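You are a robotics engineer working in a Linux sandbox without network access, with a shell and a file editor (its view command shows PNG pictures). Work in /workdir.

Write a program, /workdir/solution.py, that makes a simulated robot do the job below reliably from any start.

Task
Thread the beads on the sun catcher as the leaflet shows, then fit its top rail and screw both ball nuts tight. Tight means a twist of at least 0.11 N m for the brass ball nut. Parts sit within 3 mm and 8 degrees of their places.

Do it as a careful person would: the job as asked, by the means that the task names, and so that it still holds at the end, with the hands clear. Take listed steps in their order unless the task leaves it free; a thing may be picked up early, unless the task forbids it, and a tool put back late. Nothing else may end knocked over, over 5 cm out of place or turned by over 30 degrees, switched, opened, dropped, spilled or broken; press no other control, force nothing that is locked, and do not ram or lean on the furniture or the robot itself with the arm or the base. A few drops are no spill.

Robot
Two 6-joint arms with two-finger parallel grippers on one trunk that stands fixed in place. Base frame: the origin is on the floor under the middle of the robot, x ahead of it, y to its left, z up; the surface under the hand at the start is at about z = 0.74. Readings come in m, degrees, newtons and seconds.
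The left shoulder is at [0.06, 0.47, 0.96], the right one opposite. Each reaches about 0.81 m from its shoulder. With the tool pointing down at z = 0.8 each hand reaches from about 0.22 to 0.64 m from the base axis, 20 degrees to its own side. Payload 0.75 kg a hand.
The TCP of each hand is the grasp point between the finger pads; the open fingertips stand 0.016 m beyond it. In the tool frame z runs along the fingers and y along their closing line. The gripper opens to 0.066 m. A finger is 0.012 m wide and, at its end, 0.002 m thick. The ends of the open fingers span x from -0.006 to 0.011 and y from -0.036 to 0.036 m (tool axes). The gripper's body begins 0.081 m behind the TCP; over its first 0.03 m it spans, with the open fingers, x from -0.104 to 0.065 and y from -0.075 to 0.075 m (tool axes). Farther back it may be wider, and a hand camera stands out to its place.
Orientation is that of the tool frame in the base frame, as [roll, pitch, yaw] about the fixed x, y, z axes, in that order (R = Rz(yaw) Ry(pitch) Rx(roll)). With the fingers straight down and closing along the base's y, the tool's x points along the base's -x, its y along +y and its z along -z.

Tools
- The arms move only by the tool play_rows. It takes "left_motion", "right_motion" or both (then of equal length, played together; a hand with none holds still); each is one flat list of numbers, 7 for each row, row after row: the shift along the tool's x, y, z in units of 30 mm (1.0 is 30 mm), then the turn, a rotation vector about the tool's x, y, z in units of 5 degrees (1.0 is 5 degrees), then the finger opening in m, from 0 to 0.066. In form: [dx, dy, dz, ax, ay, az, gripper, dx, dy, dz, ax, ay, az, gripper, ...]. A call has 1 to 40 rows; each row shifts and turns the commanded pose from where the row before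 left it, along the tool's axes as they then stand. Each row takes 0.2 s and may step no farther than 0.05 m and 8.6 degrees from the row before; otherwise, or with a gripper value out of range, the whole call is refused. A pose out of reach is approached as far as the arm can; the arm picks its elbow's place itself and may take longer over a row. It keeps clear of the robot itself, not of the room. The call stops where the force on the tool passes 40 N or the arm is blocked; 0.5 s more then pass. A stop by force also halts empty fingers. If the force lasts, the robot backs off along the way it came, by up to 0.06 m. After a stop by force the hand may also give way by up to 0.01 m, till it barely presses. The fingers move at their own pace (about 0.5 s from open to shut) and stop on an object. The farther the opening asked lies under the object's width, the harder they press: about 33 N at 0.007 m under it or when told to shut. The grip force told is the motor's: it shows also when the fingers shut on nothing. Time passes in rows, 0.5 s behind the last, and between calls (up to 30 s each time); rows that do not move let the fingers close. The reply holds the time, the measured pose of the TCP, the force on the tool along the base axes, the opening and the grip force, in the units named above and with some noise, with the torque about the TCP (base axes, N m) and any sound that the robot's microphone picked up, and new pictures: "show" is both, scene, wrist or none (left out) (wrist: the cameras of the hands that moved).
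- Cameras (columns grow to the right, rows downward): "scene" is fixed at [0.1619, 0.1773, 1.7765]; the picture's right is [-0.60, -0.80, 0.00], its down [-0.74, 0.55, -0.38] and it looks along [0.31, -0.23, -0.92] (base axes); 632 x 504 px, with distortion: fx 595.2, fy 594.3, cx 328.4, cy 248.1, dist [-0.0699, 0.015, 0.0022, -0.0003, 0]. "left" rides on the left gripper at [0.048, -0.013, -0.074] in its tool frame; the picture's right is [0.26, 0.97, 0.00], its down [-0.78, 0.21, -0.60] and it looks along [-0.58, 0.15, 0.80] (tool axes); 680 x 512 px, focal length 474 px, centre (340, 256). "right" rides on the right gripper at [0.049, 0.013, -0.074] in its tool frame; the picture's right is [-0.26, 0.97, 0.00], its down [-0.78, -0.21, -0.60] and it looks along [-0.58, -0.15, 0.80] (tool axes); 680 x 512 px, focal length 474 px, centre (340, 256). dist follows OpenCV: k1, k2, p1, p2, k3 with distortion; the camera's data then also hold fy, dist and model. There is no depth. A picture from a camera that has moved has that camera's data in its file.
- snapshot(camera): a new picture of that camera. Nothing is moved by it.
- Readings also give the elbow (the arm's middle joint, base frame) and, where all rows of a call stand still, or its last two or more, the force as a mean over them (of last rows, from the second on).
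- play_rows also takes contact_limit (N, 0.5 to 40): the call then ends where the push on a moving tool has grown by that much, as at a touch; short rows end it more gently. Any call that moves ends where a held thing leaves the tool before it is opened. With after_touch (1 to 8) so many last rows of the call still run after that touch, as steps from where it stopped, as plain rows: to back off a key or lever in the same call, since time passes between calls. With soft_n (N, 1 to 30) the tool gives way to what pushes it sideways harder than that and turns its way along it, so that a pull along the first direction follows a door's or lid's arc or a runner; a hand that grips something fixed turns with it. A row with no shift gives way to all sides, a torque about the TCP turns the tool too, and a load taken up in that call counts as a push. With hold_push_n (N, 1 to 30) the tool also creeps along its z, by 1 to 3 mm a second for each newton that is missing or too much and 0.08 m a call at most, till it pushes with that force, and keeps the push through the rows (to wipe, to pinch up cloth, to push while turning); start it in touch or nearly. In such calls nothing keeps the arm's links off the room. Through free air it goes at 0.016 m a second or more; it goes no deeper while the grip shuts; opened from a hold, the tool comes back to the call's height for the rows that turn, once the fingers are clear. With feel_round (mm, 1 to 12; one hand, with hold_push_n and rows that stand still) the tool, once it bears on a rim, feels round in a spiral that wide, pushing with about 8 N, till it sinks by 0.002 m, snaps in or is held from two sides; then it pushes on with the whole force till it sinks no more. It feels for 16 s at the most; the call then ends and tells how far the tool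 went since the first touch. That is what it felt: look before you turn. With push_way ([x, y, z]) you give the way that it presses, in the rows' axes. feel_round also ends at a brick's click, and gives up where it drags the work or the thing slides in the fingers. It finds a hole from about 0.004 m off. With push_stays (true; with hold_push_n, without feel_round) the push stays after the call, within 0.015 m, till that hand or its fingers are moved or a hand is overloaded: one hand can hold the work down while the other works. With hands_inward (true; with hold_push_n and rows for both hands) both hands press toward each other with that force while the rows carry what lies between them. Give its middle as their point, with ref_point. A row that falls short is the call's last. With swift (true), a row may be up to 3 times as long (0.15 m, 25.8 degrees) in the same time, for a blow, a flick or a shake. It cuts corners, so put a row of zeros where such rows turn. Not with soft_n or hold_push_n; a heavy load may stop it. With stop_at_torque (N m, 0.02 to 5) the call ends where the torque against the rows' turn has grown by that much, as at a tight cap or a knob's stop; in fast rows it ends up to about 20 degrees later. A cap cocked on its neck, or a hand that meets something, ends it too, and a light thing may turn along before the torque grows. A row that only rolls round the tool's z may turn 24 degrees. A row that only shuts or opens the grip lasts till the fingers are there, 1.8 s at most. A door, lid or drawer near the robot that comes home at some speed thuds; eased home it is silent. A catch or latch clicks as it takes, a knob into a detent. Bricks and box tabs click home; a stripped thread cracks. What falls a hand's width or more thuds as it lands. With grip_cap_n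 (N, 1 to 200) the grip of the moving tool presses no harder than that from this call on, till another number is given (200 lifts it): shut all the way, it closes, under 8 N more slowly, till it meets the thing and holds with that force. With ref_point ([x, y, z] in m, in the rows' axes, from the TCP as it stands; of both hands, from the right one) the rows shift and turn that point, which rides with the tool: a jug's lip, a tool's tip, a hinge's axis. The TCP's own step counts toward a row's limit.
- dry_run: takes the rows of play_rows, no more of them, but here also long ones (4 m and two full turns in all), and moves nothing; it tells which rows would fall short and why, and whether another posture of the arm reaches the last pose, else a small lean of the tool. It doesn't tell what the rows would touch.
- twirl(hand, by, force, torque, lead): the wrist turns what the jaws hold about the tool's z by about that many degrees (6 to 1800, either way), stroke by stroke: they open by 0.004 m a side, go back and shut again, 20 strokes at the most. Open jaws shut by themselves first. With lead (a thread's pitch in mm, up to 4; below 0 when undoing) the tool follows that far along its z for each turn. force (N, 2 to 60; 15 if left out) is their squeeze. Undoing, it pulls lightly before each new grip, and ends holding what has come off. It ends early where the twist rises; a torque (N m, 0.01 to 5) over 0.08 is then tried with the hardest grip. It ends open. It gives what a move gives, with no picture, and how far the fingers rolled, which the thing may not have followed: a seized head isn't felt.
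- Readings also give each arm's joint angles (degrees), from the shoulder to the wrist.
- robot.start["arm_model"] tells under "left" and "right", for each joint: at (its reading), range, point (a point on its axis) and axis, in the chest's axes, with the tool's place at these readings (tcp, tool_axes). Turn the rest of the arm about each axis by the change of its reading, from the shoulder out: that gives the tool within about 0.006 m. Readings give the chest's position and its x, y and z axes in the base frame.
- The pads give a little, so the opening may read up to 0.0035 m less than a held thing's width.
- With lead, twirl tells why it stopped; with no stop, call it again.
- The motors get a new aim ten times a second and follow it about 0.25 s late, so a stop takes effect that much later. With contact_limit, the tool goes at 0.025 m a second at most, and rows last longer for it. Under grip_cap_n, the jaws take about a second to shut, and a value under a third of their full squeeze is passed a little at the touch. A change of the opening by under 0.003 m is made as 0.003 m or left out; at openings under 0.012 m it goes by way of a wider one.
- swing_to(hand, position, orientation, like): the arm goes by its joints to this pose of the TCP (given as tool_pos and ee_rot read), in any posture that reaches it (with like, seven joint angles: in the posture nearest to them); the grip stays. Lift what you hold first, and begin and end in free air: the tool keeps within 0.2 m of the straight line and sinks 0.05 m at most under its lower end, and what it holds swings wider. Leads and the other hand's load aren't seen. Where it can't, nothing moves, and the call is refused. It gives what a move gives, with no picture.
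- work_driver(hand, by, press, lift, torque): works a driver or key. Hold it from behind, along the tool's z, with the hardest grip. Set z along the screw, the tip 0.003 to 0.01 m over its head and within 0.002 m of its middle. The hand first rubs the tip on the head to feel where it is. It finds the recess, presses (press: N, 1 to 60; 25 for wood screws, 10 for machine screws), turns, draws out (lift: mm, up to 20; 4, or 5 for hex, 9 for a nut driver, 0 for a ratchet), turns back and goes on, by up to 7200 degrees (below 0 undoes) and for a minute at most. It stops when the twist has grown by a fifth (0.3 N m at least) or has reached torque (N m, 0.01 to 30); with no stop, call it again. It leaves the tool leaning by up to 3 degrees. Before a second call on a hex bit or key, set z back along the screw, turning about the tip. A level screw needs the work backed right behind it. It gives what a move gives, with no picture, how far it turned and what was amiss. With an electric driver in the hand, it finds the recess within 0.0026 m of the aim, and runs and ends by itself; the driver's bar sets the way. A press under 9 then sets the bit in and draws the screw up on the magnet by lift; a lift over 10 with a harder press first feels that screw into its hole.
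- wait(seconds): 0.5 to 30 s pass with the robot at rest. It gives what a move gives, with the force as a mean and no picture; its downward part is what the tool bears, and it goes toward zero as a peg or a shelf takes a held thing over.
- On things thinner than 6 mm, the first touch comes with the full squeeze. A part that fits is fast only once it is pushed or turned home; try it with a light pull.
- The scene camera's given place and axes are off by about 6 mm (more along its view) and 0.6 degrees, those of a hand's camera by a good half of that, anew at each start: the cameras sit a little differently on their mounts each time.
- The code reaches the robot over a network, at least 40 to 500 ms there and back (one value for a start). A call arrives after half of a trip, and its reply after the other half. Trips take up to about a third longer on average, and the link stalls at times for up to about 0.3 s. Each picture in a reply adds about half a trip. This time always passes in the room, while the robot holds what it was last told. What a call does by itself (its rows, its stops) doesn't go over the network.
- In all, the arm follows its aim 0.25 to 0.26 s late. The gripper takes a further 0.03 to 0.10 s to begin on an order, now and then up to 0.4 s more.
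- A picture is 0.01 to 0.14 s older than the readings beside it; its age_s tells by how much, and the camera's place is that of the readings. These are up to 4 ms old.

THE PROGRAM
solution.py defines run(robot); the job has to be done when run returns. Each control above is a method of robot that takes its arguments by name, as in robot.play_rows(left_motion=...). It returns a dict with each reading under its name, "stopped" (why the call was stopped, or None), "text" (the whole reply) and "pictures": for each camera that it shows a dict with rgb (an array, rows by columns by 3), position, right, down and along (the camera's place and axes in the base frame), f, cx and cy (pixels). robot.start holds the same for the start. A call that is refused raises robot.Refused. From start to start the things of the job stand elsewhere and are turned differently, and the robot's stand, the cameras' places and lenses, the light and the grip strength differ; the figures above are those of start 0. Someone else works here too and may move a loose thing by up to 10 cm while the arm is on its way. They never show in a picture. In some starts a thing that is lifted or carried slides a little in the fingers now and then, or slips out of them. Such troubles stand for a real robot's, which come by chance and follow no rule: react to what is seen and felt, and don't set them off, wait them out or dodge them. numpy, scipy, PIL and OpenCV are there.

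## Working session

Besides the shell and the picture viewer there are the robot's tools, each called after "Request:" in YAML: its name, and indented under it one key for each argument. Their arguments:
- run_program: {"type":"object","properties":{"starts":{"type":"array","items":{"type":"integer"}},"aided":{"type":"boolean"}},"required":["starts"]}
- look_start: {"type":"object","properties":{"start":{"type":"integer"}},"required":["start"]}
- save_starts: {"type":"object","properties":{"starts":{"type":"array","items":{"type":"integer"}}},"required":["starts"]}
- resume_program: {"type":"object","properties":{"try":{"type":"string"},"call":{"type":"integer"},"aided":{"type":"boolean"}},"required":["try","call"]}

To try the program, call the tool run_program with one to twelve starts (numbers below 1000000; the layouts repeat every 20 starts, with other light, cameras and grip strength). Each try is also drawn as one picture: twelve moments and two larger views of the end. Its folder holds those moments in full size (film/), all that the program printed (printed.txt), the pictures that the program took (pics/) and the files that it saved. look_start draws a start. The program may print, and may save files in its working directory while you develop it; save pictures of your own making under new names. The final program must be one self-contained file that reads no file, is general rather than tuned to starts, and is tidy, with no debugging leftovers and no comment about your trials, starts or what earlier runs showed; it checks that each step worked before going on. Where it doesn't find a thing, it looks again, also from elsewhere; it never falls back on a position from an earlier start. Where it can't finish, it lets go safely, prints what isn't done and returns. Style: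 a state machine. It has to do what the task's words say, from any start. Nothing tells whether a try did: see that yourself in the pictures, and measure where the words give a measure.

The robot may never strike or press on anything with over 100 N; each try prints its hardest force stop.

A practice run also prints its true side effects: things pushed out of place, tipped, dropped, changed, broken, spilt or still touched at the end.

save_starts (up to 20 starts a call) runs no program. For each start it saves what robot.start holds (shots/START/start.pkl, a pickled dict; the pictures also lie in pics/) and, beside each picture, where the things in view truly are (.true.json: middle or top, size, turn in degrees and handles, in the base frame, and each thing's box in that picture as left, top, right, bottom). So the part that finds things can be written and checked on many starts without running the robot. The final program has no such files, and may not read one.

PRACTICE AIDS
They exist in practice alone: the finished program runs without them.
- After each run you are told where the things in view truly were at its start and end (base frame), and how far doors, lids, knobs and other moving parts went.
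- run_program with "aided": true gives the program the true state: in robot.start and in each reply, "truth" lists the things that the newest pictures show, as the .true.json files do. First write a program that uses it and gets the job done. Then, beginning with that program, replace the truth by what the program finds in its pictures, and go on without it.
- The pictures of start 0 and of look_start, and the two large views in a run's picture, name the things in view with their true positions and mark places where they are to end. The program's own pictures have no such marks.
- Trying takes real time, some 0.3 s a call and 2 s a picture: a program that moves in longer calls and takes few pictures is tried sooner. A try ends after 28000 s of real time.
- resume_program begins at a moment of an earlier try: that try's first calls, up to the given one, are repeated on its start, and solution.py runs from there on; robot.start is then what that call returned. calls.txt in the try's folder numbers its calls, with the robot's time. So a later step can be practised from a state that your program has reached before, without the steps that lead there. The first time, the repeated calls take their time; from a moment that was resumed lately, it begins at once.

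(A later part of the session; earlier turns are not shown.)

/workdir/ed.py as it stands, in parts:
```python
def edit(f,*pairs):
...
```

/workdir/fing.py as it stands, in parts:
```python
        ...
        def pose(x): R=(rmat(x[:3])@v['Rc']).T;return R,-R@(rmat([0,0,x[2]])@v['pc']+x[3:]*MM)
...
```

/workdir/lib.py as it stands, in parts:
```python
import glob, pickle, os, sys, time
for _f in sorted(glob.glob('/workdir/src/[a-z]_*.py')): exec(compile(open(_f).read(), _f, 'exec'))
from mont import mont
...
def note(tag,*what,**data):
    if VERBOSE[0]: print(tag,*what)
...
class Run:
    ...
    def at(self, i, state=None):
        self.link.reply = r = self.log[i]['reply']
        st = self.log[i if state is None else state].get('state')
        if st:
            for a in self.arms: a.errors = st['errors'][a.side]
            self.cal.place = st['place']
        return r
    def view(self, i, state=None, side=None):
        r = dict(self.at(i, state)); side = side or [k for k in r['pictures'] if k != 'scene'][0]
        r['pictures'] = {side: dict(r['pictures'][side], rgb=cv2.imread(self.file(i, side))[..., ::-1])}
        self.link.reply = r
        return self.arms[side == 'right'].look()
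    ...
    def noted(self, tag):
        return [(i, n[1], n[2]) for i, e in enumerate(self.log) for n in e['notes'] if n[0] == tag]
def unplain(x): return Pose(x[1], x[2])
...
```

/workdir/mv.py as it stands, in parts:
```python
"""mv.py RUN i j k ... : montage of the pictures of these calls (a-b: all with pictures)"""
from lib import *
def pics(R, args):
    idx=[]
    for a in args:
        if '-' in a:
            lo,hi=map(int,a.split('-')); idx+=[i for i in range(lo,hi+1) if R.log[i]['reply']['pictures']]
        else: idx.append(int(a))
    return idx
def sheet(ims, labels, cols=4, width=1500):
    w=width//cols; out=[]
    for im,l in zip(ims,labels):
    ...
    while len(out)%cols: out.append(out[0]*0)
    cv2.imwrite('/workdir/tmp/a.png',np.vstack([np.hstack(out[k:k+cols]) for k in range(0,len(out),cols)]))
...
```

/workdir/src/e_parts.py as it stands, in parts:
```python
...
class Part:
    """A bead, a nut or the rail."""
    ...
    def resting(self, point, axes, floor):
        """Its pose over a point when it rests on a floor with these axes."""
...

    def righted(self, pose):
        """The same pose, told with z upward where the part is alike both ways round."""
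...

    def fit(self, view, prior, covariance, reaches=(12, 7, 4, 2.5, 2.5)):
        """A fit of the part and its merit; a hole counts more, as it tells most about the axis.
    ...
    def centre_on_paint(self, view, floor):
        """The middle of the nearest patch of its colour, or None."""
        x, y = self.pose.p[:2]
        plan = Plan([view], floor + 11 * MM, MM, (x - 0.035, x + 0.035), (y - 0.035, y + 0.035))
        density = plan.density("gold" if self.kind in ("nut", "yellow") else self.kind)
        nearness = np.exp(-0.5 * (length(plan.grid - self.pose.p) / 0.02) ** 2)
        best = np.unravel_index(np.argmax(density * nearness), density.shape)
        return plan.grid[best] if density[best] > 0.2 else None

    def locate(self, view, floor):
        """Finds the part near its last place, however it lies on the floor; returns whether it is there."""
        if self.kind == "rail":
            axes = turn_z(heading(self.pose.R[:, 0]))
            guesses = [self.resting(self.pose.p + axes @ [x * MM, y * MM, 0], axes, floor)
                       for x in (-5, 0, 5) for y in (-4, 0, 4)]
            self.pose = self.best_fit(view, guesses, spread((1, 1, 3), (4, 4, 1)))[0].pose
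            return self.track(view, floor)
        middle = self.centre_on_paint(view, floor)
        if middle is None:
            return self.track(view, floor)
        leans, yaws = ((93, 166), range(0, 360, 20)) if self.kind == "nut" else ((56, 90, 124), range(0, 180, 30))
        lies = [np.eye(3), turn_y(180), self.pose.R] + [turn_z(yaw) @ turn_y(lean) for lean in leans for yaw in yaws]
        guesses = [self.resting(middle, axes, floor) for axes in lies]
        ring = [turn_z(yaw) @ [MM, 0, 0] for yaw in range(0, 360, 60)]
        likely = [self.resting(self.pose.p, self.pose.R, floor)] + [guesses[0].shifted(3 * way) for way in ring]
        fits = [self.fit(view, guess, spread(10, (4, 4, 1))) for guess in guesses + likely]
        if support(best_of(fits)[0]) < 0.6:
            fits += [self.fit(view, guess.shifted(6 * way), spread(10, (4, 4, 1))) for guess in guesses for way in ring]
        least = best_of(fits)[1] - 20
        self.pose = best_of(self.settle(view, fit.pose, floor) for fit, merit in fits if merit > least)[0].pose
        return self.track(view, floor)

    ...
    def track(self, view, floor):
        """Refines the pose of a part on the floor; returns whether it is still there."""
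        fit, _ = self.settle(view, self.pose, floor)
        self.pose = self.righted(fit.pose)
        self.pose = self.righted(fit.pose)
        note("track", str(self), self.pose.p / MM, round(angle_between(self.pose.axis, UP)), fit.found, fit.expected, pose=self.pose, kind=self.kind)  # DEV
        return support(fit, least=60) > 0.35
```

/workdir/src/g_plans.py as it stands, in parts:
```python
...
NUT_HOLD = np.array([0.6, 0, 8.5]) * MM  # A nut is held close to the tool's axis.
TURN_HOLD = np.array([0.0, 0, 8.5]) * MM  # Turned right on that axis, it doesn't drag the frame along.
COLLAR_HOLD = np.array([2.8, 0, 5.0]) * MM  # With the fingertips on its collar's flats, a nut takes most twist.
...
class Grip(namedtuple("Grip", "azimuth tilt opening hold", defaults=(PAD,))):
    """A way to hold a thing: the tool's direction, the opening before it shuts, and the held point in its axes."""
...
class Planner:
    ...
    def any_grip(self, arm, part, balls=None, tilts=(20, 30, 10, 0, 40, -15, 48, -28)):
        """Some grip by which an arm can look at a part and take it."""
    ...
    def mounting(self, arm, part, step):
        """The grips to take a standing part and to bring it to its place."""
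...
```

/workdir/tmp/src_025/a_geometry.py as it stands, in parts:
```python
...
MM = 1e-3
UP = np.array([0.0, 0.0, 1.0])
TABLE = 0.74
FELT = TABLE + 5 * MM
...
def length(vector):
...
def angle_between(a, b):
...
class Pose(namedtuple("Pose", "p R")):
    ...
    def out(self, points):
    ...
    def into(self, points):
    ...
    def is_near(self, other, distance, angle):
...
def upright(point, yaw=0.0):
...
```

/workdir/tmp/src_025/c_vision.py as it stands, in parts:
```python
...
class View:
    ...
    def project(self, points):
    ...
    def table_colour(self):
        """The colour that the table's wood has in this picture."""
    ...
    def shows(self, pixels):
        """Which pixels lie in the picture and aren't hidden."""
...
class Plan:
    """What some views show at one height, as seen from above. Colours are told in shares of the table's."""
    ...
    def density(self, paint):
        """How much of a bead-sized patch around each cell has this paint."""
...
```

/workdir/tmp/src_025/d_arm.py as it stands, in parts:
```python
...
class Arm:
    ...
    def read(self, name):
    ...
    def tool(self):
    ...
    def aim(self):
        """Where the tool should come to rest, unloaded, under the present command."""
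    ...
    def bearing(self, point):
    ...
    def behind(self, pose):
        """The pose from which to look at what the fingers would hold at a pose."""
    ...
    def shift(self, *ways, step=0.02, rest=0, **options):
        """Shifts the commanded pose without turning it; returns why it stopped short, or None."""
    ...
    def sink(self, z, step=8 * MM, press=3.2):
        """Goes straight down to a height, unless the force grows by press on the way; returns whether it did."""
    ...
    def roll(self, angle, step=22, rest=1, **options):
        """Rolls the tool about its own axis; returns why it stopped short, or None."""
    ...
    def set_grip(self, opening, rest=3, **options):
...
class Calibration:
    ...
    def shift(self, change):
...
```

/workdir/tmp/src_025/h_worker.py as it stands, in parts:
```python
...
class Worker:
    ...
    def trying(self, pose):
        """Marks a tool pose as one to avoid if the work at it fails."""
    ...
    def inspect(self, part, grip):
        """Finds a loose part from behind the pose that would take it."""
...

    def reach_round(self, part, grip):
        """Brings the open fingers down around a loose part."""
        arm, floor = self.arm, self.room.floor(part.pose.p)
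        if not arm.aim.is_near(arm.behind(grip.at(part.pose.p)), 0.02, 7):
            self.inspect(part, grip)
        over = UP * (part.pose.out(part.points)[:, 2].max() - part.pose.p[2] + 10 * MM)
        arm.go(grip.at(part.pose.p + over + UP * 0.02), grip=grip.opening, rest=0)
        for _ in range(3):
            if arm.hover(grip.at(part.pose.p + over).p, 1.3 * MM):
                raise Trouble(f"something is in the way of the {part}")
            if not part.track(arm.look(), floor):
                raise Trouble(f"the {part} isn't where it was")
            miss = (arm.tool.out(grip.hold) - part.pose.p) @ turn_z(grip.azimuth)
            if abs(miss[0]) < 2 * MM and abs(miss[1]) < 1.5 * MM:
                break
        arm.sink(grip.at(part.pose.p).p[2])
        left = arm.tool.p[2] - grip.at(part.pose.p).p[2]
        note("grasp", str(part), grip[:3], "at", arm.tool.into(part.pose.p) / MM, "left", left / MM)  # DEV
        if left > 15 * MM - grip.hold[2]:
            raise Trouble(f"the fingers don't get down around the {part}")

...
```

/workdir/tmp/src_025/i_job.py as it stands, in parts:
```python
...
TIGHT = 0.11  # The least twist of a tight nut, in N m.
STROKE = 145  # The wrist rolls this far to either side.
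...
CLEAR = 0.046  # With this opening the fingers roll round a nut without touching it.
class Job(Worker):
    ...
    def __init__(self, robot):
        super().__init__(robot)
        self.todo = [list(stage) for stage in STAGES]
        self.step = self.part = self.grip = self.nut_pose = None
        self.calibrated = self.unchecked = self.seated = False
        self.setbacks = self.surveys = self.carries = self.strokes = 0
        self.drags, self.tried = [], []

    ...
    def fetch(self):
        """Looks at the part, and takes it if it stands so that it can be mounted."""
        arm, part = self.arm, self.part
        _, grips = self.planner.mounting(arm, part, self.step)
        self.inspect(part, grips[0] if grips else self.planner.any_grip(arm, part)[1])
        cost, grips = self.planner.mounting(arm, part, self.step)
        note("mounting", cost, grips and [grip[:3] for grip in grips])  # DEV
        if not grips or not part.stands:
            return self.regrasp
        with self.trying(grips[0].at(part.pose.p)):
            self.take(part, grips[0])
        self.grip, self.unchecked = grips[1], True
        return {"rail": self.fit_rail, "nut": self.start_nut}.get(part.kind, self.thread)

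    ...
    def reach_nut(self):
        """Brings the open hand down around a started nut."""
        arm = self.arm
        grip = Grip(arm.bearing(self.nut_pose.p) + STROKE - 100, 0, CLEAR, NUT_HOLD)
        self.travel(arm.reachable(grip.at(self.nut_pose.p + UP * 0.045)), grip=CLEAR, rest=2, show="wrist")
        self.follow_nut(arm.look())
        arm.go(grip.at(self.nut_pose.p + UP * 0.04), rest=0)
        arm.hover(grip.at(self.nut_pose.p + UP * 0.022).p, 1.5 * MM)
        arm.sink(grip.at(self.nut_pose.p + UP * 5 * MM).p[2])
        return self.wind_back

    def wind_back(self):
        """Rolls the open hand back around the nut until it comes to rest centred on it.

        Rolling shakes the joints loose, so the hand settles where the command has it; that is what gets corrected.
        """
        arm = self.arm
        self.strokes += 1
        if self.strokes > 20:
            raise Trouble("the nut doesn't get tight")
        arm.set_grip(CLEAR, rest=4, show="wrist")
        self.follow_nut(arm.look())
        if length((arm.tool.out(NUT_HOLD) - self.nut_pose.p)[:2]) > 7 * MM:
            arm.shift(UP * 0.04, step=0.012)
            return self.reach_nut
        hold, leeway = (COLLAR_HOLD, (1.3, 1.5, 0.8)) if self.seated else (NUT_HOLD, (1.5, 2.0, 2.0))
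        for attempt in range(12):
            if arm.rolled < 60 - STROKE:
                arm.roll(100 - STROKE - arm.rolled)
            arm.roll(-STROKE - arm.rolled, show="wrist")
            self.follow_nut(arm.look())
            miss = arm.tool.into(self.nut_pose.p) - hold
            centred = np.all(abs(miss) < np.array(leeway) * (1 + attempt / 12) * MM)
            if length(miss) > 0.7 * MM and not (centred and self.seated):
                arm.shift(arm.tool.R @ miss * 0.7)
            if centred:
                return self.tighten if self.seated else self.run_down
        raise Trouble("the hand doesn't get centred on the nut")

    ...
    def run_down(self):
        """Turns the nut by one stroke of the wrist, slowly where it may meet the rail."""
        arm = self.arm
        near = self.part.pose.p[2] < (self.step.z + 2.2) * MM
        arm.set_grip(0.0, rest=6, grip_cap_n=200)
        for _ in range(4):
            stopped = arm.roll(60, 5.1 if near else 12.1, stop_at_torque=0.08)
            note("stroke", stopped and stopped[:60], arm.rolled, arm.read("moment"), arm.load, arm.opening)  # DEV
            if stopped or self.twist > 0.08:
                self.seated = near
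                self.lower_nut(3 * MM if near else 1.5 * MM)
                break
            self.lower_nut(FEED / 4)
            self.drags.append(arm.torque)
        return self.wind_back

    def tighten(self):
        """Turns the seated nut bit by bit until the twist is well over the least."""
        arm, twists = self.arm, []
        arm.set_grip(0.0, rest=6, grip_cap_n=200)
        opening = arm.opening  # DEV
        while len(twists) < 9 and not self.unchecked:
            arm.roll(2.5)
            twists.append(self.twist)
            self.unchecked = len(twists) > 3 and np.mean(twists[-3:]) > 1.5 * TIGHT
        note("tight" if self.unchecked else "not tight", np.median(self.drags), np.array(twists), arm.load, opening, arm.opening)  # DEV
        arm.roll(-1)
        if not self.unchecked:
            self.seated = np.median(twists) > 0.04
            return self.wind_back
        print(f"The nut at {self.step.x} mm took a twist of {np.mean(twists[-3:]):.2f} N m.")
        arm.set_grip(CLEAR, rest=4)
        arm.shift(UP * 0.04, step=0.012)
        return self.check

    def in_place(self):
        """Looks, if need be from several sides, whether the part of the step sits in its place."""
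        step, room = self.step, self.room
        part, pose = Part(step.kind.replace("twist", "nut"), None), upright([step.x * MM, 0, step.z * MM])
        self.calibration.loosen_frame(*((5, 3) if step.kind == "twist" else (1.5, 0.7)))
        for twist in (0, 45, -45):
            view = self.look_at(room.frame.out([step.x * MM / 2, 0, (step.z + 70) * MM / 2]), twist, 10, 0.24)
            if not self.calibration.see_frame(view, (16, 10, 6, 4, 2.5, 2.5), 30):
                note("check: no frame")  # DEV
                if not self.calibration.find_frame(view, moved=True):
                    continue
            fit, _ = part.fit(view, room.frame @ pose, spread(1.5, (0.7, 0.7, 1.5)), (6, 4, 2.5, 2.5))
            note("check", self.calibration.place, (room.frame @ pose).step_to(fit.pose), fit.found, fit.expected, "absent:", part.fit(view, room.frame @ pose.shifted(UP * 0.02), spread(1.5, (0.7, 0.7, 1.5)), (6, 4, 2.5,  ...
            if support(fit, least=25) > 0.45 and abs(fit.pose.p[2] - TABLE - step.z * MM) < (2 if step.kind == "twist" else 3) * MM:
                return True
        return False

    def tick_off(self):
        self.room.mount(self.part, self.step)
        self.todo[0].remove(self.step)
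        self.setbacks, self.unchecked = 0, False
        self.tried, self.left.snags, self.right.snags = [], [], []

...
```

```bash
cd /workdir && cat > tmp/e.py <<'E'
import sys; sys.path.insert(0,'/workdir')
from ed import edit
edit('e_parts.py',('''        self.pose = self.righted(fit.pose)
        self.pose = self.righted(fit.pose)
''','''        self.pose = self.righted(fit.pose)
'''))
edit('h_worker.py',
 ('''        if not arm.aim.is_near(arm.behind(grip.at(part.pose.p)), 0.02, 7):
            self.inspect(part, grip)
''','''        if not self.faces(part, grip):
            self.inspect(part, grip)
'''),
 ('''    def reach_round(self, part, grip):
''','''    def faces(self, part, grip):
        """Whether the hand stands behind the pose that would take a part."""
        return self.arm.aim.is_near(self.arm.behind(grip.at(part.pose.p)), 0.02, 7)

    def reach_round(self, part, grip):
'''))
edit('i_job.py',
 (('''        self.inspect(part, grips[0] if grips''','''        with self.trying(grips[0].at'''),
 '''        for _ in range(2):
            self.inspect(part, grips[0] if grips else self.planner.any_grip(arm, part)[1])
            _, grips = self.planner.mounting(arm, part, self.step)
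            note("mounting", _, grips and [grip[:3] for grip in grips])  # DEV
            if not grips or not part.stands:
                return self.regrasp
            if self.faces(part, grips[0]):
                break
'''),
 ('''        grip = Grip(arm.bearing(self.nut_pose.p) + STROKE - 100, 0, CLEAR, NUT_HOLD)''','''        grip = Grip(arm.bearing(self.nut_pose.p) + STROKE - 100, 0, CLEAR, TURN_HOLD)'''),
 ('''arm.tool.out(NUT_HOLD) - self.nut_pose.p''','''arm.tool.out(TURN_HOLD) - self.nut_pose.p'''),
 ('''        hold, leeway = (COLLAR_HOLD, (1.3, 1.5, 0.8)) if self.seated else (NUT_HOLD, (1.5, 2.0, 2.0))
''','''        hold = COLLAR_HOLD + [0, 0, 4 * MM] if self.seated else TURN_HOLD
'''),
 ('''np.all(abs(miss) < np.array(leeway) * (1 + attempt / 12) * MM)''','''np.all(abs(miss) < np.array([1.4, 1.8, 2.0]) * (1 + attempt / 12) * MM)'''),
 ('''        near = self.part.pose.p[2] < (self.step.z + 2.2) * MM
        arm.set_grip(0.0, rest=6, grip_cap_n=200)
''','''        near = self.part.pose.p[2] < (self.step.z + 2.2) * MM
        self.seated = self.strokes % 12 == 0
        arm.set_grip(0.0, rest=6, grip_cap_n=200)
'''),
 (('''    def tighten(self):''','''    def in_place(self):'''),
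 '''    def tighten(self):
        """Takes the seated nut by its collar and turns it bit by bit until the twist is well over the least.

        The fingers slip round the collar until they bear on its flats. They go down to it without
        rolling, since an open fingertip that low would catch on the rail.
        """
        arm, twists, start = self.arm, [], self.arm.command.p
        arm.set_grip(0.02, rest=4)
        arm.sink(self.nut_pose.p[2] + COLLAR_HOLD[2], 2 * MM)
        note("collar", arm.tool.into(self.nut_pose.p) / MM, arm.load, (arm.command.p - start) / MM)  # DEV
        arm.set_grip(0.0, rest=6, grip_cap_n=200)
        openings = []  # DEV
        enough, most = (1.5 if self.tightenings < 2 else 1.3) * TIGHT, 0.0
        while len(twists) < 24 and most < enough:
            arm.roll(2.5)
            twists.append(self.twist)
            openings.append(arm.opening / MM)  # DEV
            most = max(most, np.sum(twists[-3:]) / 3)
        note("tight" if most >= enough else "not tight", most, np.median(self.drags), np.array(twists), arm.load, arm.read("grasp_force"), np.array(openings).round(1))  # DEV
        arm.roll(-1)
        arm.set_grip(0.03, rest=4)
        if most < enough:
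            self.seated = most > 0.07
            self.tightenings += self.seated
            arm.shift(start - arm.command.p + UP * 0.012, -UP * 0.012, step=0.008)
            return self.wind_back
        print(f"The nut at {self.step.x} mm took a twist of {most:.2f} N m.")
        self.unchecked = True
        arm.shift(UP * 0.04, step=0.012)
        return self.check

'''),
 ('''self.setbacks = self.surveys = self.carries = self.strokes = 0''','''self.setbacks = self.surveys = self.carries = self.strokes = self.tightenings = 0'''),
 ('''        self.setbacks, self.unchecked = 0, False
''','''        self.setbacks, self.tightenings, self.unchecked = 0, 0, False
'''))
E
python tmp/e.py; cat > t28.py <<'E'
"""regression of locate on the logged inspect views, against the truth"""
from lib import *
import lib
rng=np.random.default_rng(0); n=0
for name in sys.argv[1:]:
    R=Run(name)
    for i,w,d in R.noted('track'):
        if d['kind']=='rail' or 'inspect' not in R.log[i]['stack']: continue
        P=unplain(d['pose']); t=[x for x in R.log[i]['reply'].get('truth') or [] if d['kind'] in x['name'] and length(np.array(x['centre'])-P.p)<0.015]
        if not t: continue
        v=R.view(i); floor=TABLE if P.p[2]-Part(d['kind'],P).resting(P.p,P.R,TABLE).p[2]<.0025 else FELT
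        part=Part(d['kind'],upright(np.r_[P.p[:2]+rng.normal(0,.002,2),.753])); got=[]
        lib.note=lambda tag,*w,**k: got.append(w)
        t0=time.time(); ok=part.locate(v,floor); n+=1
        tilt=t[0]['tilt']; mine=angle_between(part.pose.axis,UP)
        if d['kind']!='nut': tilt=min(tilt,180-tilt)
        if not ok or abs(tilt-mine)>8: print(name,i,ok,'true',tilt,'logged',w[2],*got[-1],round(time.time()-t0,1))
    del R
print(n)
E
time python t28.py 023_start1 023_start2 025_start1 025_start2 025_start3 025_start4 025_start6 025_start7
```

```text
025_start4 313 True true 76 logged 0 yellow bead [361.77 150.32 750.56] 89 [45.  0.  0.  0.  0.] [78  0  0  0  0] 1.3
025_start4 314 True true 76 logged 0 yellow bead [361.69 150.48 750.56] 84 [48.  0.  0.  0.  0.] [79  0  0  0  0] 1.3
025_start4 353 True true 76 logged 0 yellow bead [364.71 149.73 750.56] 84 [50.  0.  0.  0.  0.] [79  0  0  0  0] 0.3
025_start4 354 True true 76 logged 89 yellow bead [364.42 149.63 750.53] 89 [53.  0.  0.  0.  0.] [80  0  0  0  0] 0.3
025_start4 410 True true 76 logged 76 yellow bead [ 384.03 -126.33  750.66] 68 [65.  0.  0.  0.  0.] [78  0  0  0  0] 0.2
025_start7 358 False true 0 logged 0 red bead [ 323.04 -255.39  754.87] 0 [5. 0. 2. 0. 0.] [67  0 21  0  0] 0.0
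198
real	1m31.803s
user	1m30.761s
sys	0m0.270s
```

```bash
cd /workdir && rm -f tmp/a.png; python - <<'E'
from mv import *
R=Run('025_start7'); T={i:d for i,w,d in R.noted('track')}
v=R.view(358); P=unplain(T[358]['pose']); print(T[358], [w for i,w,d in R.noted('track') if i==358])
x,y=P.p[:2]; plan=Plan([v],FELT+.011,MM,(x-.008,x+.008),(y-.008,y+.008))
print(np.percentile(plan.hue,[10,50,90]),np.percentile(plan.saturation,[10,50,90]),np.percentile(plan.value,[10,50,90]),v.table_colour())
cv2.imwrite('tmp/a.png',v.rgb[::-1,::-1,::-1])
E
sed -n 1,75p src/c_vision.py
```

```text
{'pose': ('Pose', array([ 0.33, -0.25,  0.75]), array([[ 1., -0., -0.],
       [ 0.,  1.,  0.],
       [ 0., -0.,  1.]])), 'kind': 'red'} [['red bead', array([ 326.14, -250.96,  754.84]), 0, array([40.,  0., 20.,  0.,  0.]), array([65,  0, 20,  0,  0])]]
[ 5.43 22.47 69.61] [0.03 0.21 0.49] [0.63 0.93 0.99] [208. 181. 147.]


# ------------------------------------------------------------------ vision

class View:
    """One picture of a hand camera, with the camera's and the tool's pose."""

    def __init__(self, arm, picture):
        self.arm, self.joints, self.opening = arm, arm.joints, arm.opening
        self.rgb = np.ascontiguousarray(picture["rgb"])
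        self.image = self.rgb.astype(np.float32)
        self.size = np.array(self.rgb.shape[1::-1])
        self.focal = picture["f"]
        self.centre = np.array([picture["cx"], picture["cy"]]) - 0.5
        self.locate()
        self.blocked = np.zeros(self.rgb.shape[:2], np.uint8)
        for finger in finger_shape(self.opening, -52):
            self.block(self.tool.out(finger.points))
        for side in (1, -1):
            knuckle = slab((50, 50, 20), -52, 0) + [-2 * MM, side * (self.opening / 2 + 31 * MM), 0]
            self.block(self.tool.out(knuckle))

    def locate(self):
        """Takes the poses from the arm's calibration as it now stands."""
        self.tool = self.arm.tool_at(self.joints)
        self.camera = self.tool @ self.arm.mount()

    def block(self, points, margin=2):
        """Marks the picture of a convex body as hidden."""
        hull = cv2.convexHull(np.clip(self.project(points), -5000, 5000).astype(np.float32)).round().astype(np.int32)
        cv2.fillConvexPoly(self.blocked, hull, 1)
        cv2.polylines(self.blocked, [hull], True, 1, 2 * margin + 1)

    def project(self, points):
        local = self.camera.into(points)
        return local[..., :2] / np.maximum(local[..., 2:], 2 * MM) * self.focal + self.centre

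    def ray(self, pixel):
        return unit(self.camera.R @ np.r_[(np.asarray(pixel) - self.centre) / self.focal, 1.0])

    def on_level(self, pixel, z):
        ray = self.ray(pixel)
        return self.camera.p + ray * (z - self.camera.p[2]) / min(ray[2], -1e-3)

    def sample(self, layer, pixels):
        """A layer's values at an array of pixels."""
        shape = pixels.shape[:-1]
        grid = pixels.reshape(-1, shape[-1], 2).astype(np.float32)
        values = cv2.remap(layer, grid, None, cv2.INTER_LINEAR, borderMode=cv2.BORDER_REPLICATE)
        return values.reshape(shape + layer.shape[2:])

    def table_colour(self):
        """The colour that the table's wood has in this picture."""
        colours = self.image[::6, ::6][self.blocked[::6, ::6] == 0]
        r, g, b = colours.T
        wood = colours[(g > 0.78 * r) & (g < r) & (b > 0.65 * g) & (b < 0.92 * g) & (g > 100)]
        return np.median(wood, axis=0) if len(wood) > 100 else np.array([205.0, 180.0, 145.0])

    def shows(self, pixels):
        """Which pixels lie in the picture and aren't hidden."""
        inside = np.all((pixels > 2) & (pixels < self.size - 3), axis=-1)
        at = np.clip(pixels.round(), 0, self.size - 1).astype(int)
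        return inside & (self.blocked[at[..., 1], at[..., 0]] == 0)


Outline = namedtuple("Outline", "points pixels normals piece")
Fit = namedtuple("Fit", "pose info found expected")


def outline_of(view, shape, pose, gap):
    """Samples, gap pixels apart, of the edges that a shape should show in a view."""
    eye = pose.into(view.camera.p)
    parts, hulls = [], {}
    for index, solid in enumerate(shape):
        if not solid.sight[0] < unit(eye - solid.points.mean(axis=0))[2] <= solid.sight[1]:
```

View /workdir/tmp/a.png

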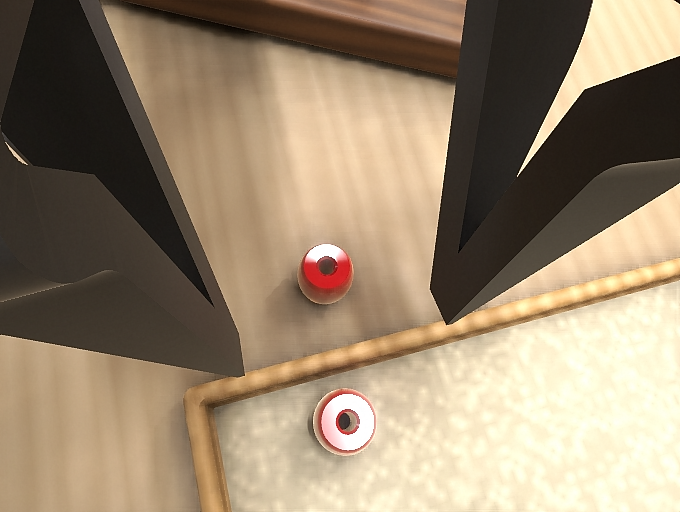

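```bash
cd /workdir && cat > tmp/e.py <<'E'
import sys; sys.path.insert(0,'/workdir')
from ed import edit
edit('e_parts.py',
('''        """The middle of the nearest patch of its colour, or None."""''','''        """The middle of the nearest patch of its colour, or its last place where glare leaves none."""'''),
('''if density[best] > 0.2 else None''','''if density[best] > 0.2 else self.pose.p'''),
('''        if middle is None:
            return self.track(view, floor)
''',''))
E
python tmp/e.py; python t28.py 025_start7; python - <<'E'
# false positives: locate parts at places where there are none
from lib import *
import lib
rng=np.random.default_rng(1); R=Run('025_start7'); res=[]
for i,w,d in R.noted('track')[::2]:
    if d['kind']=='rail' or 'inspect' not in R.log[i]['stack']: continue
    P=unplain(d['pose']); v=R.view(i); T=R.log[i]['reply']['truth']
    for _ in range(20):
        p=np.r_[P.p[:2]+rng.normal(0,.03,2),.753]
        if v.shows(v.project(p)) and all(length(np.array(x['centre'])-p)>0.024 for x in T if 'bead' in x['name'] or 'nut' in x['name']): break
    part=Part(d['kind'],upright(p)); got=[]; lib.note=lambda tag,*w,**k: got.append(w)
    ok=part.locate(v,FELT); res.append((d['kind'],ok,round(float(length(part.pose.p-P.p))*1000),round(got[-1][3].sum()/max(60,got[-1][4].sum()),2)))
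print(res)
E
python build.py dev
```

```text
19
[('green', np.True_, 0, np.float64(0.88)), ('blue', np.True_, 44, np.float64(0.64)), ('blue', np.True_, 0, np.float64(0.72)), ('yellow', np.True_, 0, np.float64(0.97)), ('green', np.False_, 11, np.float64(0.03)), ('red', np.True_, 0, np.float64(0.63)), ('blue', np.True_, 0, np.float64(0.65)), ('purple', np.True_, 0, np.float64(0.89)), ('red', np.True_, 5, np.float64(0.57)), ('purple', np.True_, 5, np.float64(0.72)), ('nut', np.True_, 1, np.float64(0.75)), ('nut', np.True_, 0, np.float64(0.81)), ('nut', np.False_, 47, np.float64(0.0)), ('nut', np.True_, 0, np.float64(0.81))]
2246 lines
```

Request:
run_program:
  starts: [8,9,10,11,12,13]
  aided: true

```text
start 8: the program ran to its end; ended at 1888 s after 918 calls; force stops 0; side effects: none; picture: runs/026_start8/film.png
truly, at the start (base frame, m): sun catcher frame middle [0.376, -0.048, 0.812], turned 11.0 degrees; big blue round bead middle [0.437, 0.121, 0.75], turned -87.0 degrees; big green bicone bead middle [0.391, 0.124, 0.75], turned -180.0 degrees; big yellow round bead middle [0.373, -0.216, 0.755], turned 172.0 degrees; big red barrel bead middle [0.329, -0.212, 0.755], turned 39.0 degrees; big purple bicone bead middle [0.323, 0.125, 0.75], turned -17.0 degrees; big green bicone bead middle [0.426, -0.338, 0.755], turned -116.0 degrees; big yellow round bead middle [0.517, 0.381, 0.75], turned -65.0 degrees; big orange round bead middle [0.449, -0.234, 0.755], turned -172.0 degrees; big blue round bead middle [0.408, 0.254, 0.755], turned -153.0 degrees; big red barrel bead middle [0.344, -0.154, 0.75], turned -47.0 degrees; big blue round bead middle [0.467, 0.248, 0.755], turned -90.0 degrees; big green bicone bead middle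 [0.316, 0.272, 0.75], turned -89.0 degrees; big yellow round bead middle [0.458, 0.205, 0.755], turned -166.0 degrees; big red barrel bead middle [0.316, 0.38, 0.75], turned 119.0 degrees; big purple bicone bead middle [0.452, -0.392, 0.755], turned -107.0 degrees
truly, at the end (base frame, m): sun catcher frame middle [0.341, -0.074, 0.812], turned -24.0 degrees; big blue round bead middle [0.341, -0.074, 0.832], turned 178.0 degrees; big green bicone bead middle [0.378, -0.089, 0.792], turned -176.0 degrees; big yellow round bead middle [0.378, -0.089, 0.812], turned 150.0 degrees; big red barrel bead middle [0.378, -0.089, 0.832], turned 24.0 degrees; big purple bicone bead middle [0.378, -0.09, 0.852], turned 77.0 degrees; big green bicone bead middle [0.305, -0.057, 0.792], turned -17.0 degrees; big yellow round bead middle [0.341, -0.074, 0.792], turned 121.0 degrees; big orange round bead middle [0.341, -0.074, 0.812], turned 17.0 degrees; big blue round bead middle [0.305, -0.058, 0.772], turned -62.0 degrees; big red barrel bead middle [0.341, -0.074, 0.852], turned -2.0 degrees; big blue round bead middle [0.377, -0.09, 0.772], turned 85.0 degrees; big green bicone bead middle [0.341, -0.074, 0.772], turned 73.0 degrees; big yellow round bead middle [0.304, -0.057, 0.812], turned 80.0 degrees; big red barrel bead middle [0.304, -0.057, 0.832], turned -49.0 degrees; big purple bicone bead middle [0.304, -0.057, 0.852], turned -64.0 degrees
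The nut at 88 mm took a twist of 0.21 N m.
The nut at -88 mm took a twist of 0.17 N m.
The sun catcher is assembled.
cpu 70 calls 919

start 9: the program ran to its end; ended at 1724 s after 835 calls; force stops 0; side effects: none; picture: runs/026_start9/film.png
truly, at the start (base frame, m): sun catcher frame middle [0.482, -0.116, 0.812], turned -176.0 degrees; big blue round bead middle [0.419, 0.205, 0.755], turned -78.0 degrees; big green bicone bead middle [0.38, 0.056, 0.75], turned -23.0 degrees; big yellow round bead middle [0.392, -0.358, 0.755], turned 65.0 degrees; big red barrel bead middle [0.385, -0.209, 0.75], turned -134.0 degrees; big purple bicone bead middle [0.467, 0.072, 0.75], turned 21.0 degrees; big green bicone bead middle [0.473, -0.44, 0.755], turned -112.0 degrees; big yellow round bead middle [0.363, 0.155, 0.75], turned -68.0 degrees; big orange round bead middle [0.491, -0.285, 0.755], turned -87.0 degrees; big blue round bead middle [0.422, 0.159, 0.755], turned 75.0 degrees; big red barrel bead middle [0.44, -0.329, 0.755], turned 144.0 degrees; big blue round bead middle [0.517, 0.198, 0.755], turned -90.0 degrees; big green bicone bead middle [0.376, 0.318, 0.751], turned -111.0 degrees; big yellow round bead middle [0.492, 0.116, 0.755], turned -83.0 degrees; big red barrel bead middle [0.502, 0.236, 0.755], turned 5.0 degrees; big purple bicone bead middle [0.37, -0.446, 0.755], turned -63.0 degrees
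truly, at the end (base frame, m): sun catcher frame middle [0.379, -0.073, 0.812], turned 140.0 degrees; big blue round bead middle [0.348, -0.047, 0.772], turned 128.0 degrees; big green bicone bead middle [0.409, -0.099, 0.792], turned 89.0 degrees; big yellow round bead middle [0.379, -0.072, 0.792], turned 9.0 degrees; big red barrel bead middle [0.409, -0.099, 0.832], turned -98.0 degrees; big purple bicone bead middle [0.349, -0.047, 0.852], turned 101.0 degrees; big green bicone bead middle [0.349, -0.047, 0.792], turned 155.0 degrees; big yellow round bead middle [0.349, -0.047, 0.812], turned 115.0 degrees; big orange round bead middle [0.379, -0.072, 0.812], turned 170.0 degrees; big blue round bead middle [0.409, -0.099, 0.772], turned -64.0 degrees; big red barrel bead middle [0.349, -0.047, 0.832], turned 87.0 degrees; big blue round bead middle [0.379, -0.072, 0.832], turned 170.0 degrees; big green bicone bead middle [0.379, -0.073, 0.772], turned 56.0 degrees; big yellow round bead middle [0.409, -0.099, 0.812], turned -21.0 degrees; big red barrel bead middle [0.379, -0.072, 0.852], turned -127.0 degrees; big purple bicone bead middle [0.409, -0.099, 0.852], turned -143.0 degrees
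The nut at 88 mm took a twist of 0.17 N m.
The nut at -88 mm took a twist of 0.19 N m.
The sun catcher is assembled.
cpu 74 calls 836

start 10: the program ran to its end; ended at 1997 s after 1067 calls; force stops 0; side effects: none; picture: runs/026_start10/film.png
truly, at the start (base frame, m): sun catcher frame middle [0.371, -0.008, 0.812], turned -7.0 degrees; big blue round bead middle [0.366, 0.25, 0.755], turned -90.0 degrees; big green bicone bead middle [0.407, 0.245, 0.755], turned -89.0 degrees; big yellow round bead middle [0.29, -0.229, 0.755], turned -90.0 degrees; big red barrel bead middle [0.285, -0.157, 0.75], turned -7.0 degrees; big purple bicone bead middle [0.406, 0.119, 0.75], turned 84.0 degrees; big green bicone bead middle [0.315, -0.403, 0.755], turned -139.0 degrees; big yellow round bead middle [0.311, 0.333, 0.755], turned 31.0 degrees; big orange round bead middle [0.391, -0.209, 0.755], turned 149.0 degrees; big blue round bead middle [0.332, 0.105, 0.75], turned 57.0 degrees; big red barrel bead middle [0.353, -0.288, 0.755], turned 73.0 degrees; big blue round bead middle [0.36, 0.205, 0.755], turned -74.0 degrees; big green bicone bead middle [0.39, 0.378, 0.75], turned -30.0 degrees; big yellow round bead middle [0.28, 0.1, 0.75], turned -24.0 degrees; big red barrel bead middle [0.44, 0.381, 0.75], turned -157.0 degrees; big purple bicone bead middle [0.391, -0.4, 0.755], turned 58.0 degrees
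truly, at the end (base frame, m): sun catcher frame middle [0.324, -0.083, 0.812], turned -15.0 degrees; big blue round bead middle [0.285, -0.073, 0.772], turned 111.0 degrees; big green bicone bead middle [0.362, -0.094, 0.792], turned 23.0 degrees; big yellow round bead middle [0.324, -0.083, 0.792], turned -119.0 degrees; big red barrel bead middle [0.324, -0.083, 0.852], turned 45.0 degrees; big purple bicone bead middle [0.285, -0.073, 0.852], turned -25.0 degrees; big green bicone bead middle [0.285, -0.073, 0.792], turned -51.0 degrees; big yellow round bead middle [0.285, -0.073, 0.812], turned -127.0 degrees; big orange round bead middle [0.324, -0.083, 0.812], turned -152.0 degrees; big blue round bead middle [0.324, -0.083, 0.832], turned -132.0 degrees; big red barrel bead middle [0.362, -0.094, 0.832], turned 14.0 degrees; big blue round bead middle [0.362, -0.094, 0.772], turned 100.0 degrees; big green bicone bead middle [0.324, -0.083, 0.772], turned -157.0 degrees; big yellow round bead middle [0.362, -0.094, 0.812], turned 136.0 degrees; big red barrel bead middle [0.285, -0.073, 0.832], turned 71.0 degrees; big purple bicone bead middle [0.362, -0.094, 0.852], turned 135.0 degrees
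Setback: the left arm stopped: stopped in row 4 (left hand): the held thing left the tool; the commanded pose is now the measured one.
Setback: the right arm stopped: stopped in row 4 (right hand): the held thing left the tool; the commanded pose is now the measured one.
Setback: the nut didn't come up.
The nut at 88 mm took a twist of 0.19 N m.
The nut at -88 mm took a twist of 0.18 N m.
The sun catcher is assembled.
cpu 80 calls 1068

start 11: the program ran to its end; ended at 1906 s after 1015 calls; force stops 0; side effects: none; picture: runs/026_start11/film.png
truly, at the start (base frame, m): sun catcher frame middle [0.491, -0.043, 0.812], turned 2.0 degrees; big blue round bead middle [0.555, 0.195, 0.755], turned -92.0 degrees; big green bicone bead middle [0.5, 0.07, 0.75], turned 75.0 degrees; big yellow round bead middle [0.538, -0.334, 0.755], turned 80.0 degrees; big red barrel bead middle [0.48, -0.299, 0.755], turned -178.0 degrees; big purple bicone bead middle [0.544, 0.126, 0.755], turned 164.0 degrees; big green bicone bead middle [0.379, -0.293, 0.75], turned -112.0 degrees; big yellow round bead middle [0.628, 0.078, 0.75], turned -110.0 degrees; big orange round bead middle [0.531, -0.277, 0.755], turned 34.0 degrees; big blue round bead middle [0.513, 0.217, 0.755], turned -94.0 degrees; big red barrel bead middle [0.542, -0.208, 0.75], turned 178.0 degrees; big blue round bead middle [0.567, 0.074, 0.75], turned 164.0 degrees; big green bicone bead middle [0.352, 0.299, 0.75], turned -83.0 degrees; big yellow round bead middle [0.448, 0.045, 0.75], turned -95.0 degrees; big red barrel bead middle [0.454, 0.331, 0.75], turned -176.0 degrees; big purple bicone bead middle [0.454, -0.444, 0.755], turned 49.0 degrees
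truly, at the end (base frame, m): sun catcher frame middle [0.403, -0.076, 0.812], turned -41.0 degrees; big blue round bead middle [0.432, -0.102, 0.772], turned -30.0 degrees; big green bicone bead middle [0.432, -0.102, 0.792], turned 112.0 degrees; big yellow round bead middle [0.403, -0.075, 0.792], turned 70.0 degrees; big red barrel bead middle [0.432, -0.102, 0.832], turned 123.0 degrees; big purple bicone bead middle [0.432, -0.102, 0.852], turned -142.0 degrees; big green bicone bead middle [0.372, -0.05, 0.792], turned -139.0 degrees; big yellow round bead middle [0.432, -0.102, 0.812], turned 123.0 degrees; big orange round bead middle [0.403, -0.076, 0.812], turned 38.0 degrees; big blue round bead middle [0.373, -0.05, 0.772], turned 165.0 degrees; big red barrel bead middle [0.403, -0.075, 0.852], turned -165.0 degrees; big blue round bead middle [0.403, -0.075, 0.832], turned -156.0 degrees; big green bicone bead middle [0.402, -0.075, 0.772], turned 88.0 degrees; big yellow round bead middle [0.372, -0.05, 0.812], turned -8.0 degrees; big red barrel bead middle [0.372, -0.05, 0.832], turned 22.0 degrees; big purple bicone bead middle [0.372, -0.05, 0.852], turned 58.0 degrees
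The nut at 88 mm took a twist of 0.19 N m.
The nut at -88 mm took a twist of 0.23 N m.
The sun catcher is assembled.
cpu 67 calls 1016

start 12: the program ran to its end; ended at 2180 s after 946 calls; force stops 0; side effects: none; picture: runs/026_start12/film.png
truly, at the start (base frame, m): sun catcher frame middle [0.532, -0.022, 0.812], turned -99.0 degrees; big blue round bead middle [0.415, 0.113, 0.75], turned 86.0 degrees; big green bicone bead middle [0.383, 0.218, 0.755], turned 56.0 degrees; big yellow round bead middle [0.436, -0.297, 0.755], turned 180.0 degrees; big red barrel bead middle [0.383, -0.319, 0.755], turned 99.0 degrees; big purple bicone bead middle [0.438, 0.196, 0.755], turned -86.0 degrees; big green bicone bead middle [0.333, -0.343, 0.75], turned -92.0 degrees; big yellow round bead middle [0.481, 0.333, 0.755], turned -86.0 degrees; big orange round bead middle [0.499, -0.315, 0.755], turned -159.0 degrees; big blue round bead middle [0.513, 0.125, 0.75], turned 176.0 degrees; big red barrel bead middle [0.493, -0.165, 0.75], turned 37.0 degrees; big blue round bead middle [0.482, 0.266, 0.755], turned -86.0 degrees; big green bicone bead middle [0.39, 0.307, 0.755], turned 87.0 degrees; big yellow round bead middle [0.491, 0.195, 0.755], turned -86.0 degrees; big red barrel bead middle [0.426, 0.348, 0.755], turned -87.0 degrees; big purple bicone bead middle [0.497, -0.421, 0.755], turned 150.0 degrees
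truly, at the end (base frame, m): sun catcher frame middle [0.308, -0.076, 0.812], turned -87.0 degrees; big blue round bead middle [0.306, -0.036, 0.772], turned -121.0 degrees; big green bicone bead middle [0.306, -0.036, 0.792], turned 148.0 degrees; big yellow round bead middle [0.308, -0.075, 0.792], turned 160.0 degrees; big red barrel bead middle [0.306, -0.037, 0.832], turned 49.0 degrees; big purple bicone bead middle [0.306, -0.036, 0.852], turned 93.0 degrees; big green bicone bead middle [0.31, -0.115, 0.792], turned -76.0 degrees; big yellow round bead middle [0.31, -0.115, 0.812], turned 2.0 degrees; big orange round bead middle [0.308, -0.075, 0.812], turned -155.0 degrees; big blue round bead middle [0.308, -0.076, 0.832], turned 35.0 degrees; big red barrel bead middle [0.308, -0.076, 0.852], turned 82.0 degrees; big blue round bead middle [0.31, -0.115, 0.772], turned -13.0 degrees; big green bicone bead middle [0.308, -0.075, 0.772], turned -176.0 degrees; big yellow round bead middle [0.306, -0.037, 0.812], turned 49.0 degrees; big red barrel bead middle [0.31, -0.115, 0.832], turned 64.0 degrees; big purple bicone bead middle [0.31, -0.115, 0.852], turned -116.0 degrees
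The nut at 88 mm took a twist of 0.18 N m.
The nut at -88 mm took a twist of 0.17 N m.
The sun catcher is assembled.
cpu 65 calls 947

start 13: the program ran to its end; ended at 1152 s after 518 calls; force stops 0; side effects: none; picture: runs/026_start13/film.png
truly, at the start (base frame, m): sun catcher frame middle [0.475, 0.005, 0.812], turned -87.0 degrees; big blue round bead middle [0.392, 0.12, 0.75], turned 17.0 degrees; big green bicone bead middle [0.349, 0.26, 0.755], turned -87.0 degrees; big yellow round bead middle [0.438, -0.323, 0.755], turned 106.0 degrees; big red barrel bead middle [0.36, -0.163, 0.75], turned -23.0 degrees; big purple bicone bead middle [0.328, 0.128, 0.75], turned 166.0 degrees; big green bicone bead middle [0.416, -0.404, 0.755], turned -121.0 degrees; big yellow round bead middle [0.357, 0.378, 0.75], turned 158.0 degrees; big orange round bead middle [0.396, -0.226, 0.755], turned 32.0 degrees; big blue round bead middle [0.421, 0.201, 0.755], turned -178.0 degrees; big red barrel bead middle [0.445, -0.153, 0.75], turned 149.0 degrees; big blue round bead middle [0.467, 0.248, 0.755], turned -90.0 degrees; big green bicone bead middle [0.52, 0.38, 0.75], turned -93.0 degrees; big yellow round bead middle [0.377, 0.188, 0.755], turned 98.0 degrees; big red barrel bead middle [0.349, 0.324, 0.755], turned 157.0 degrees; big purple bicone bead middle [0.317, -0.282, 0.755], turned -14.0 degrees
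truly, at the end (base frame, m): sun catcher frame middle [0.342, -0.036, 0.812], turned -35.0 degrees; big blue round bead middle [0.392, 0.12, 0.75], turned 17.0 degrees; big green bicone bead middle [0.329, 0.263, 0.75], turned -109.0 degrees; big yellow round bead middle [0.438, -0.323, 0.755], turned 106.0 degrees; big red barrel bead middle [0.36, -0.163, 0.75], turned -23.0 degrees; big purple bicone bead middle [0.328, 0.128, 0.75], turned 166.0 degrees; big green bicone bead middle [0.309, -0.013, 0.792], turned -58.0 degrees; big yellow round bead middle [0.342, -0.037, 0.792], turned 66.0 degrees; big orange round bead middle [0.396, -0.226, 0.755], turned 32.0 degrees; big blue round bead middle [0.375, -0.059, 0.772], turned 39.0 degrees; big red barrel bead middle [0.445, -0.153, 0.75], turned 149.0 degrees; big blue round bead middle [0.309, -0.013, 0.772], turned -154.0 degrees; big green bicone bead middle [0.342, -0.037, 0.772], turned 66.0 degrees; big yellow round bead middle [0.388, 0.188, 0.755], turned 99.0 degrees; big red barrel bead middle [0.381, 0.324, 0.755], turned 157.0 degrees; big purple bicone bead middle [0.317, -0.282, 0.755], turned -14.0 degrees
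Setback: the yellow bead has turned in the fingers.
Setback: the green bead isn't in the fingers.
Setback: the fingers don't get down around the green bead.
Setback: the fingers don't get down around the green bead.
Setback: the fingers don't get down around the green bead.
Setback: the fingers don't get down around the green bead.
Setback: the fingers don't get down around the green bead.
Setback: the fingers don't get down around the green bead.
Setback: the fingers don't get down around the green bead.
Not done: green at 40 mm, yellow at -40 mm, orange at 0 mm, yellow at 40 mm, red at -40 mm, blue at 0 mm, red at 40 mm, purple at -40 mm, red at 0 mm, purple at 40 mm, rail at 0 mm, nut at -88 mm, nut at 88 mm, twist at -88 mm, twist at 88 mm
cpu 107 calls 519
```

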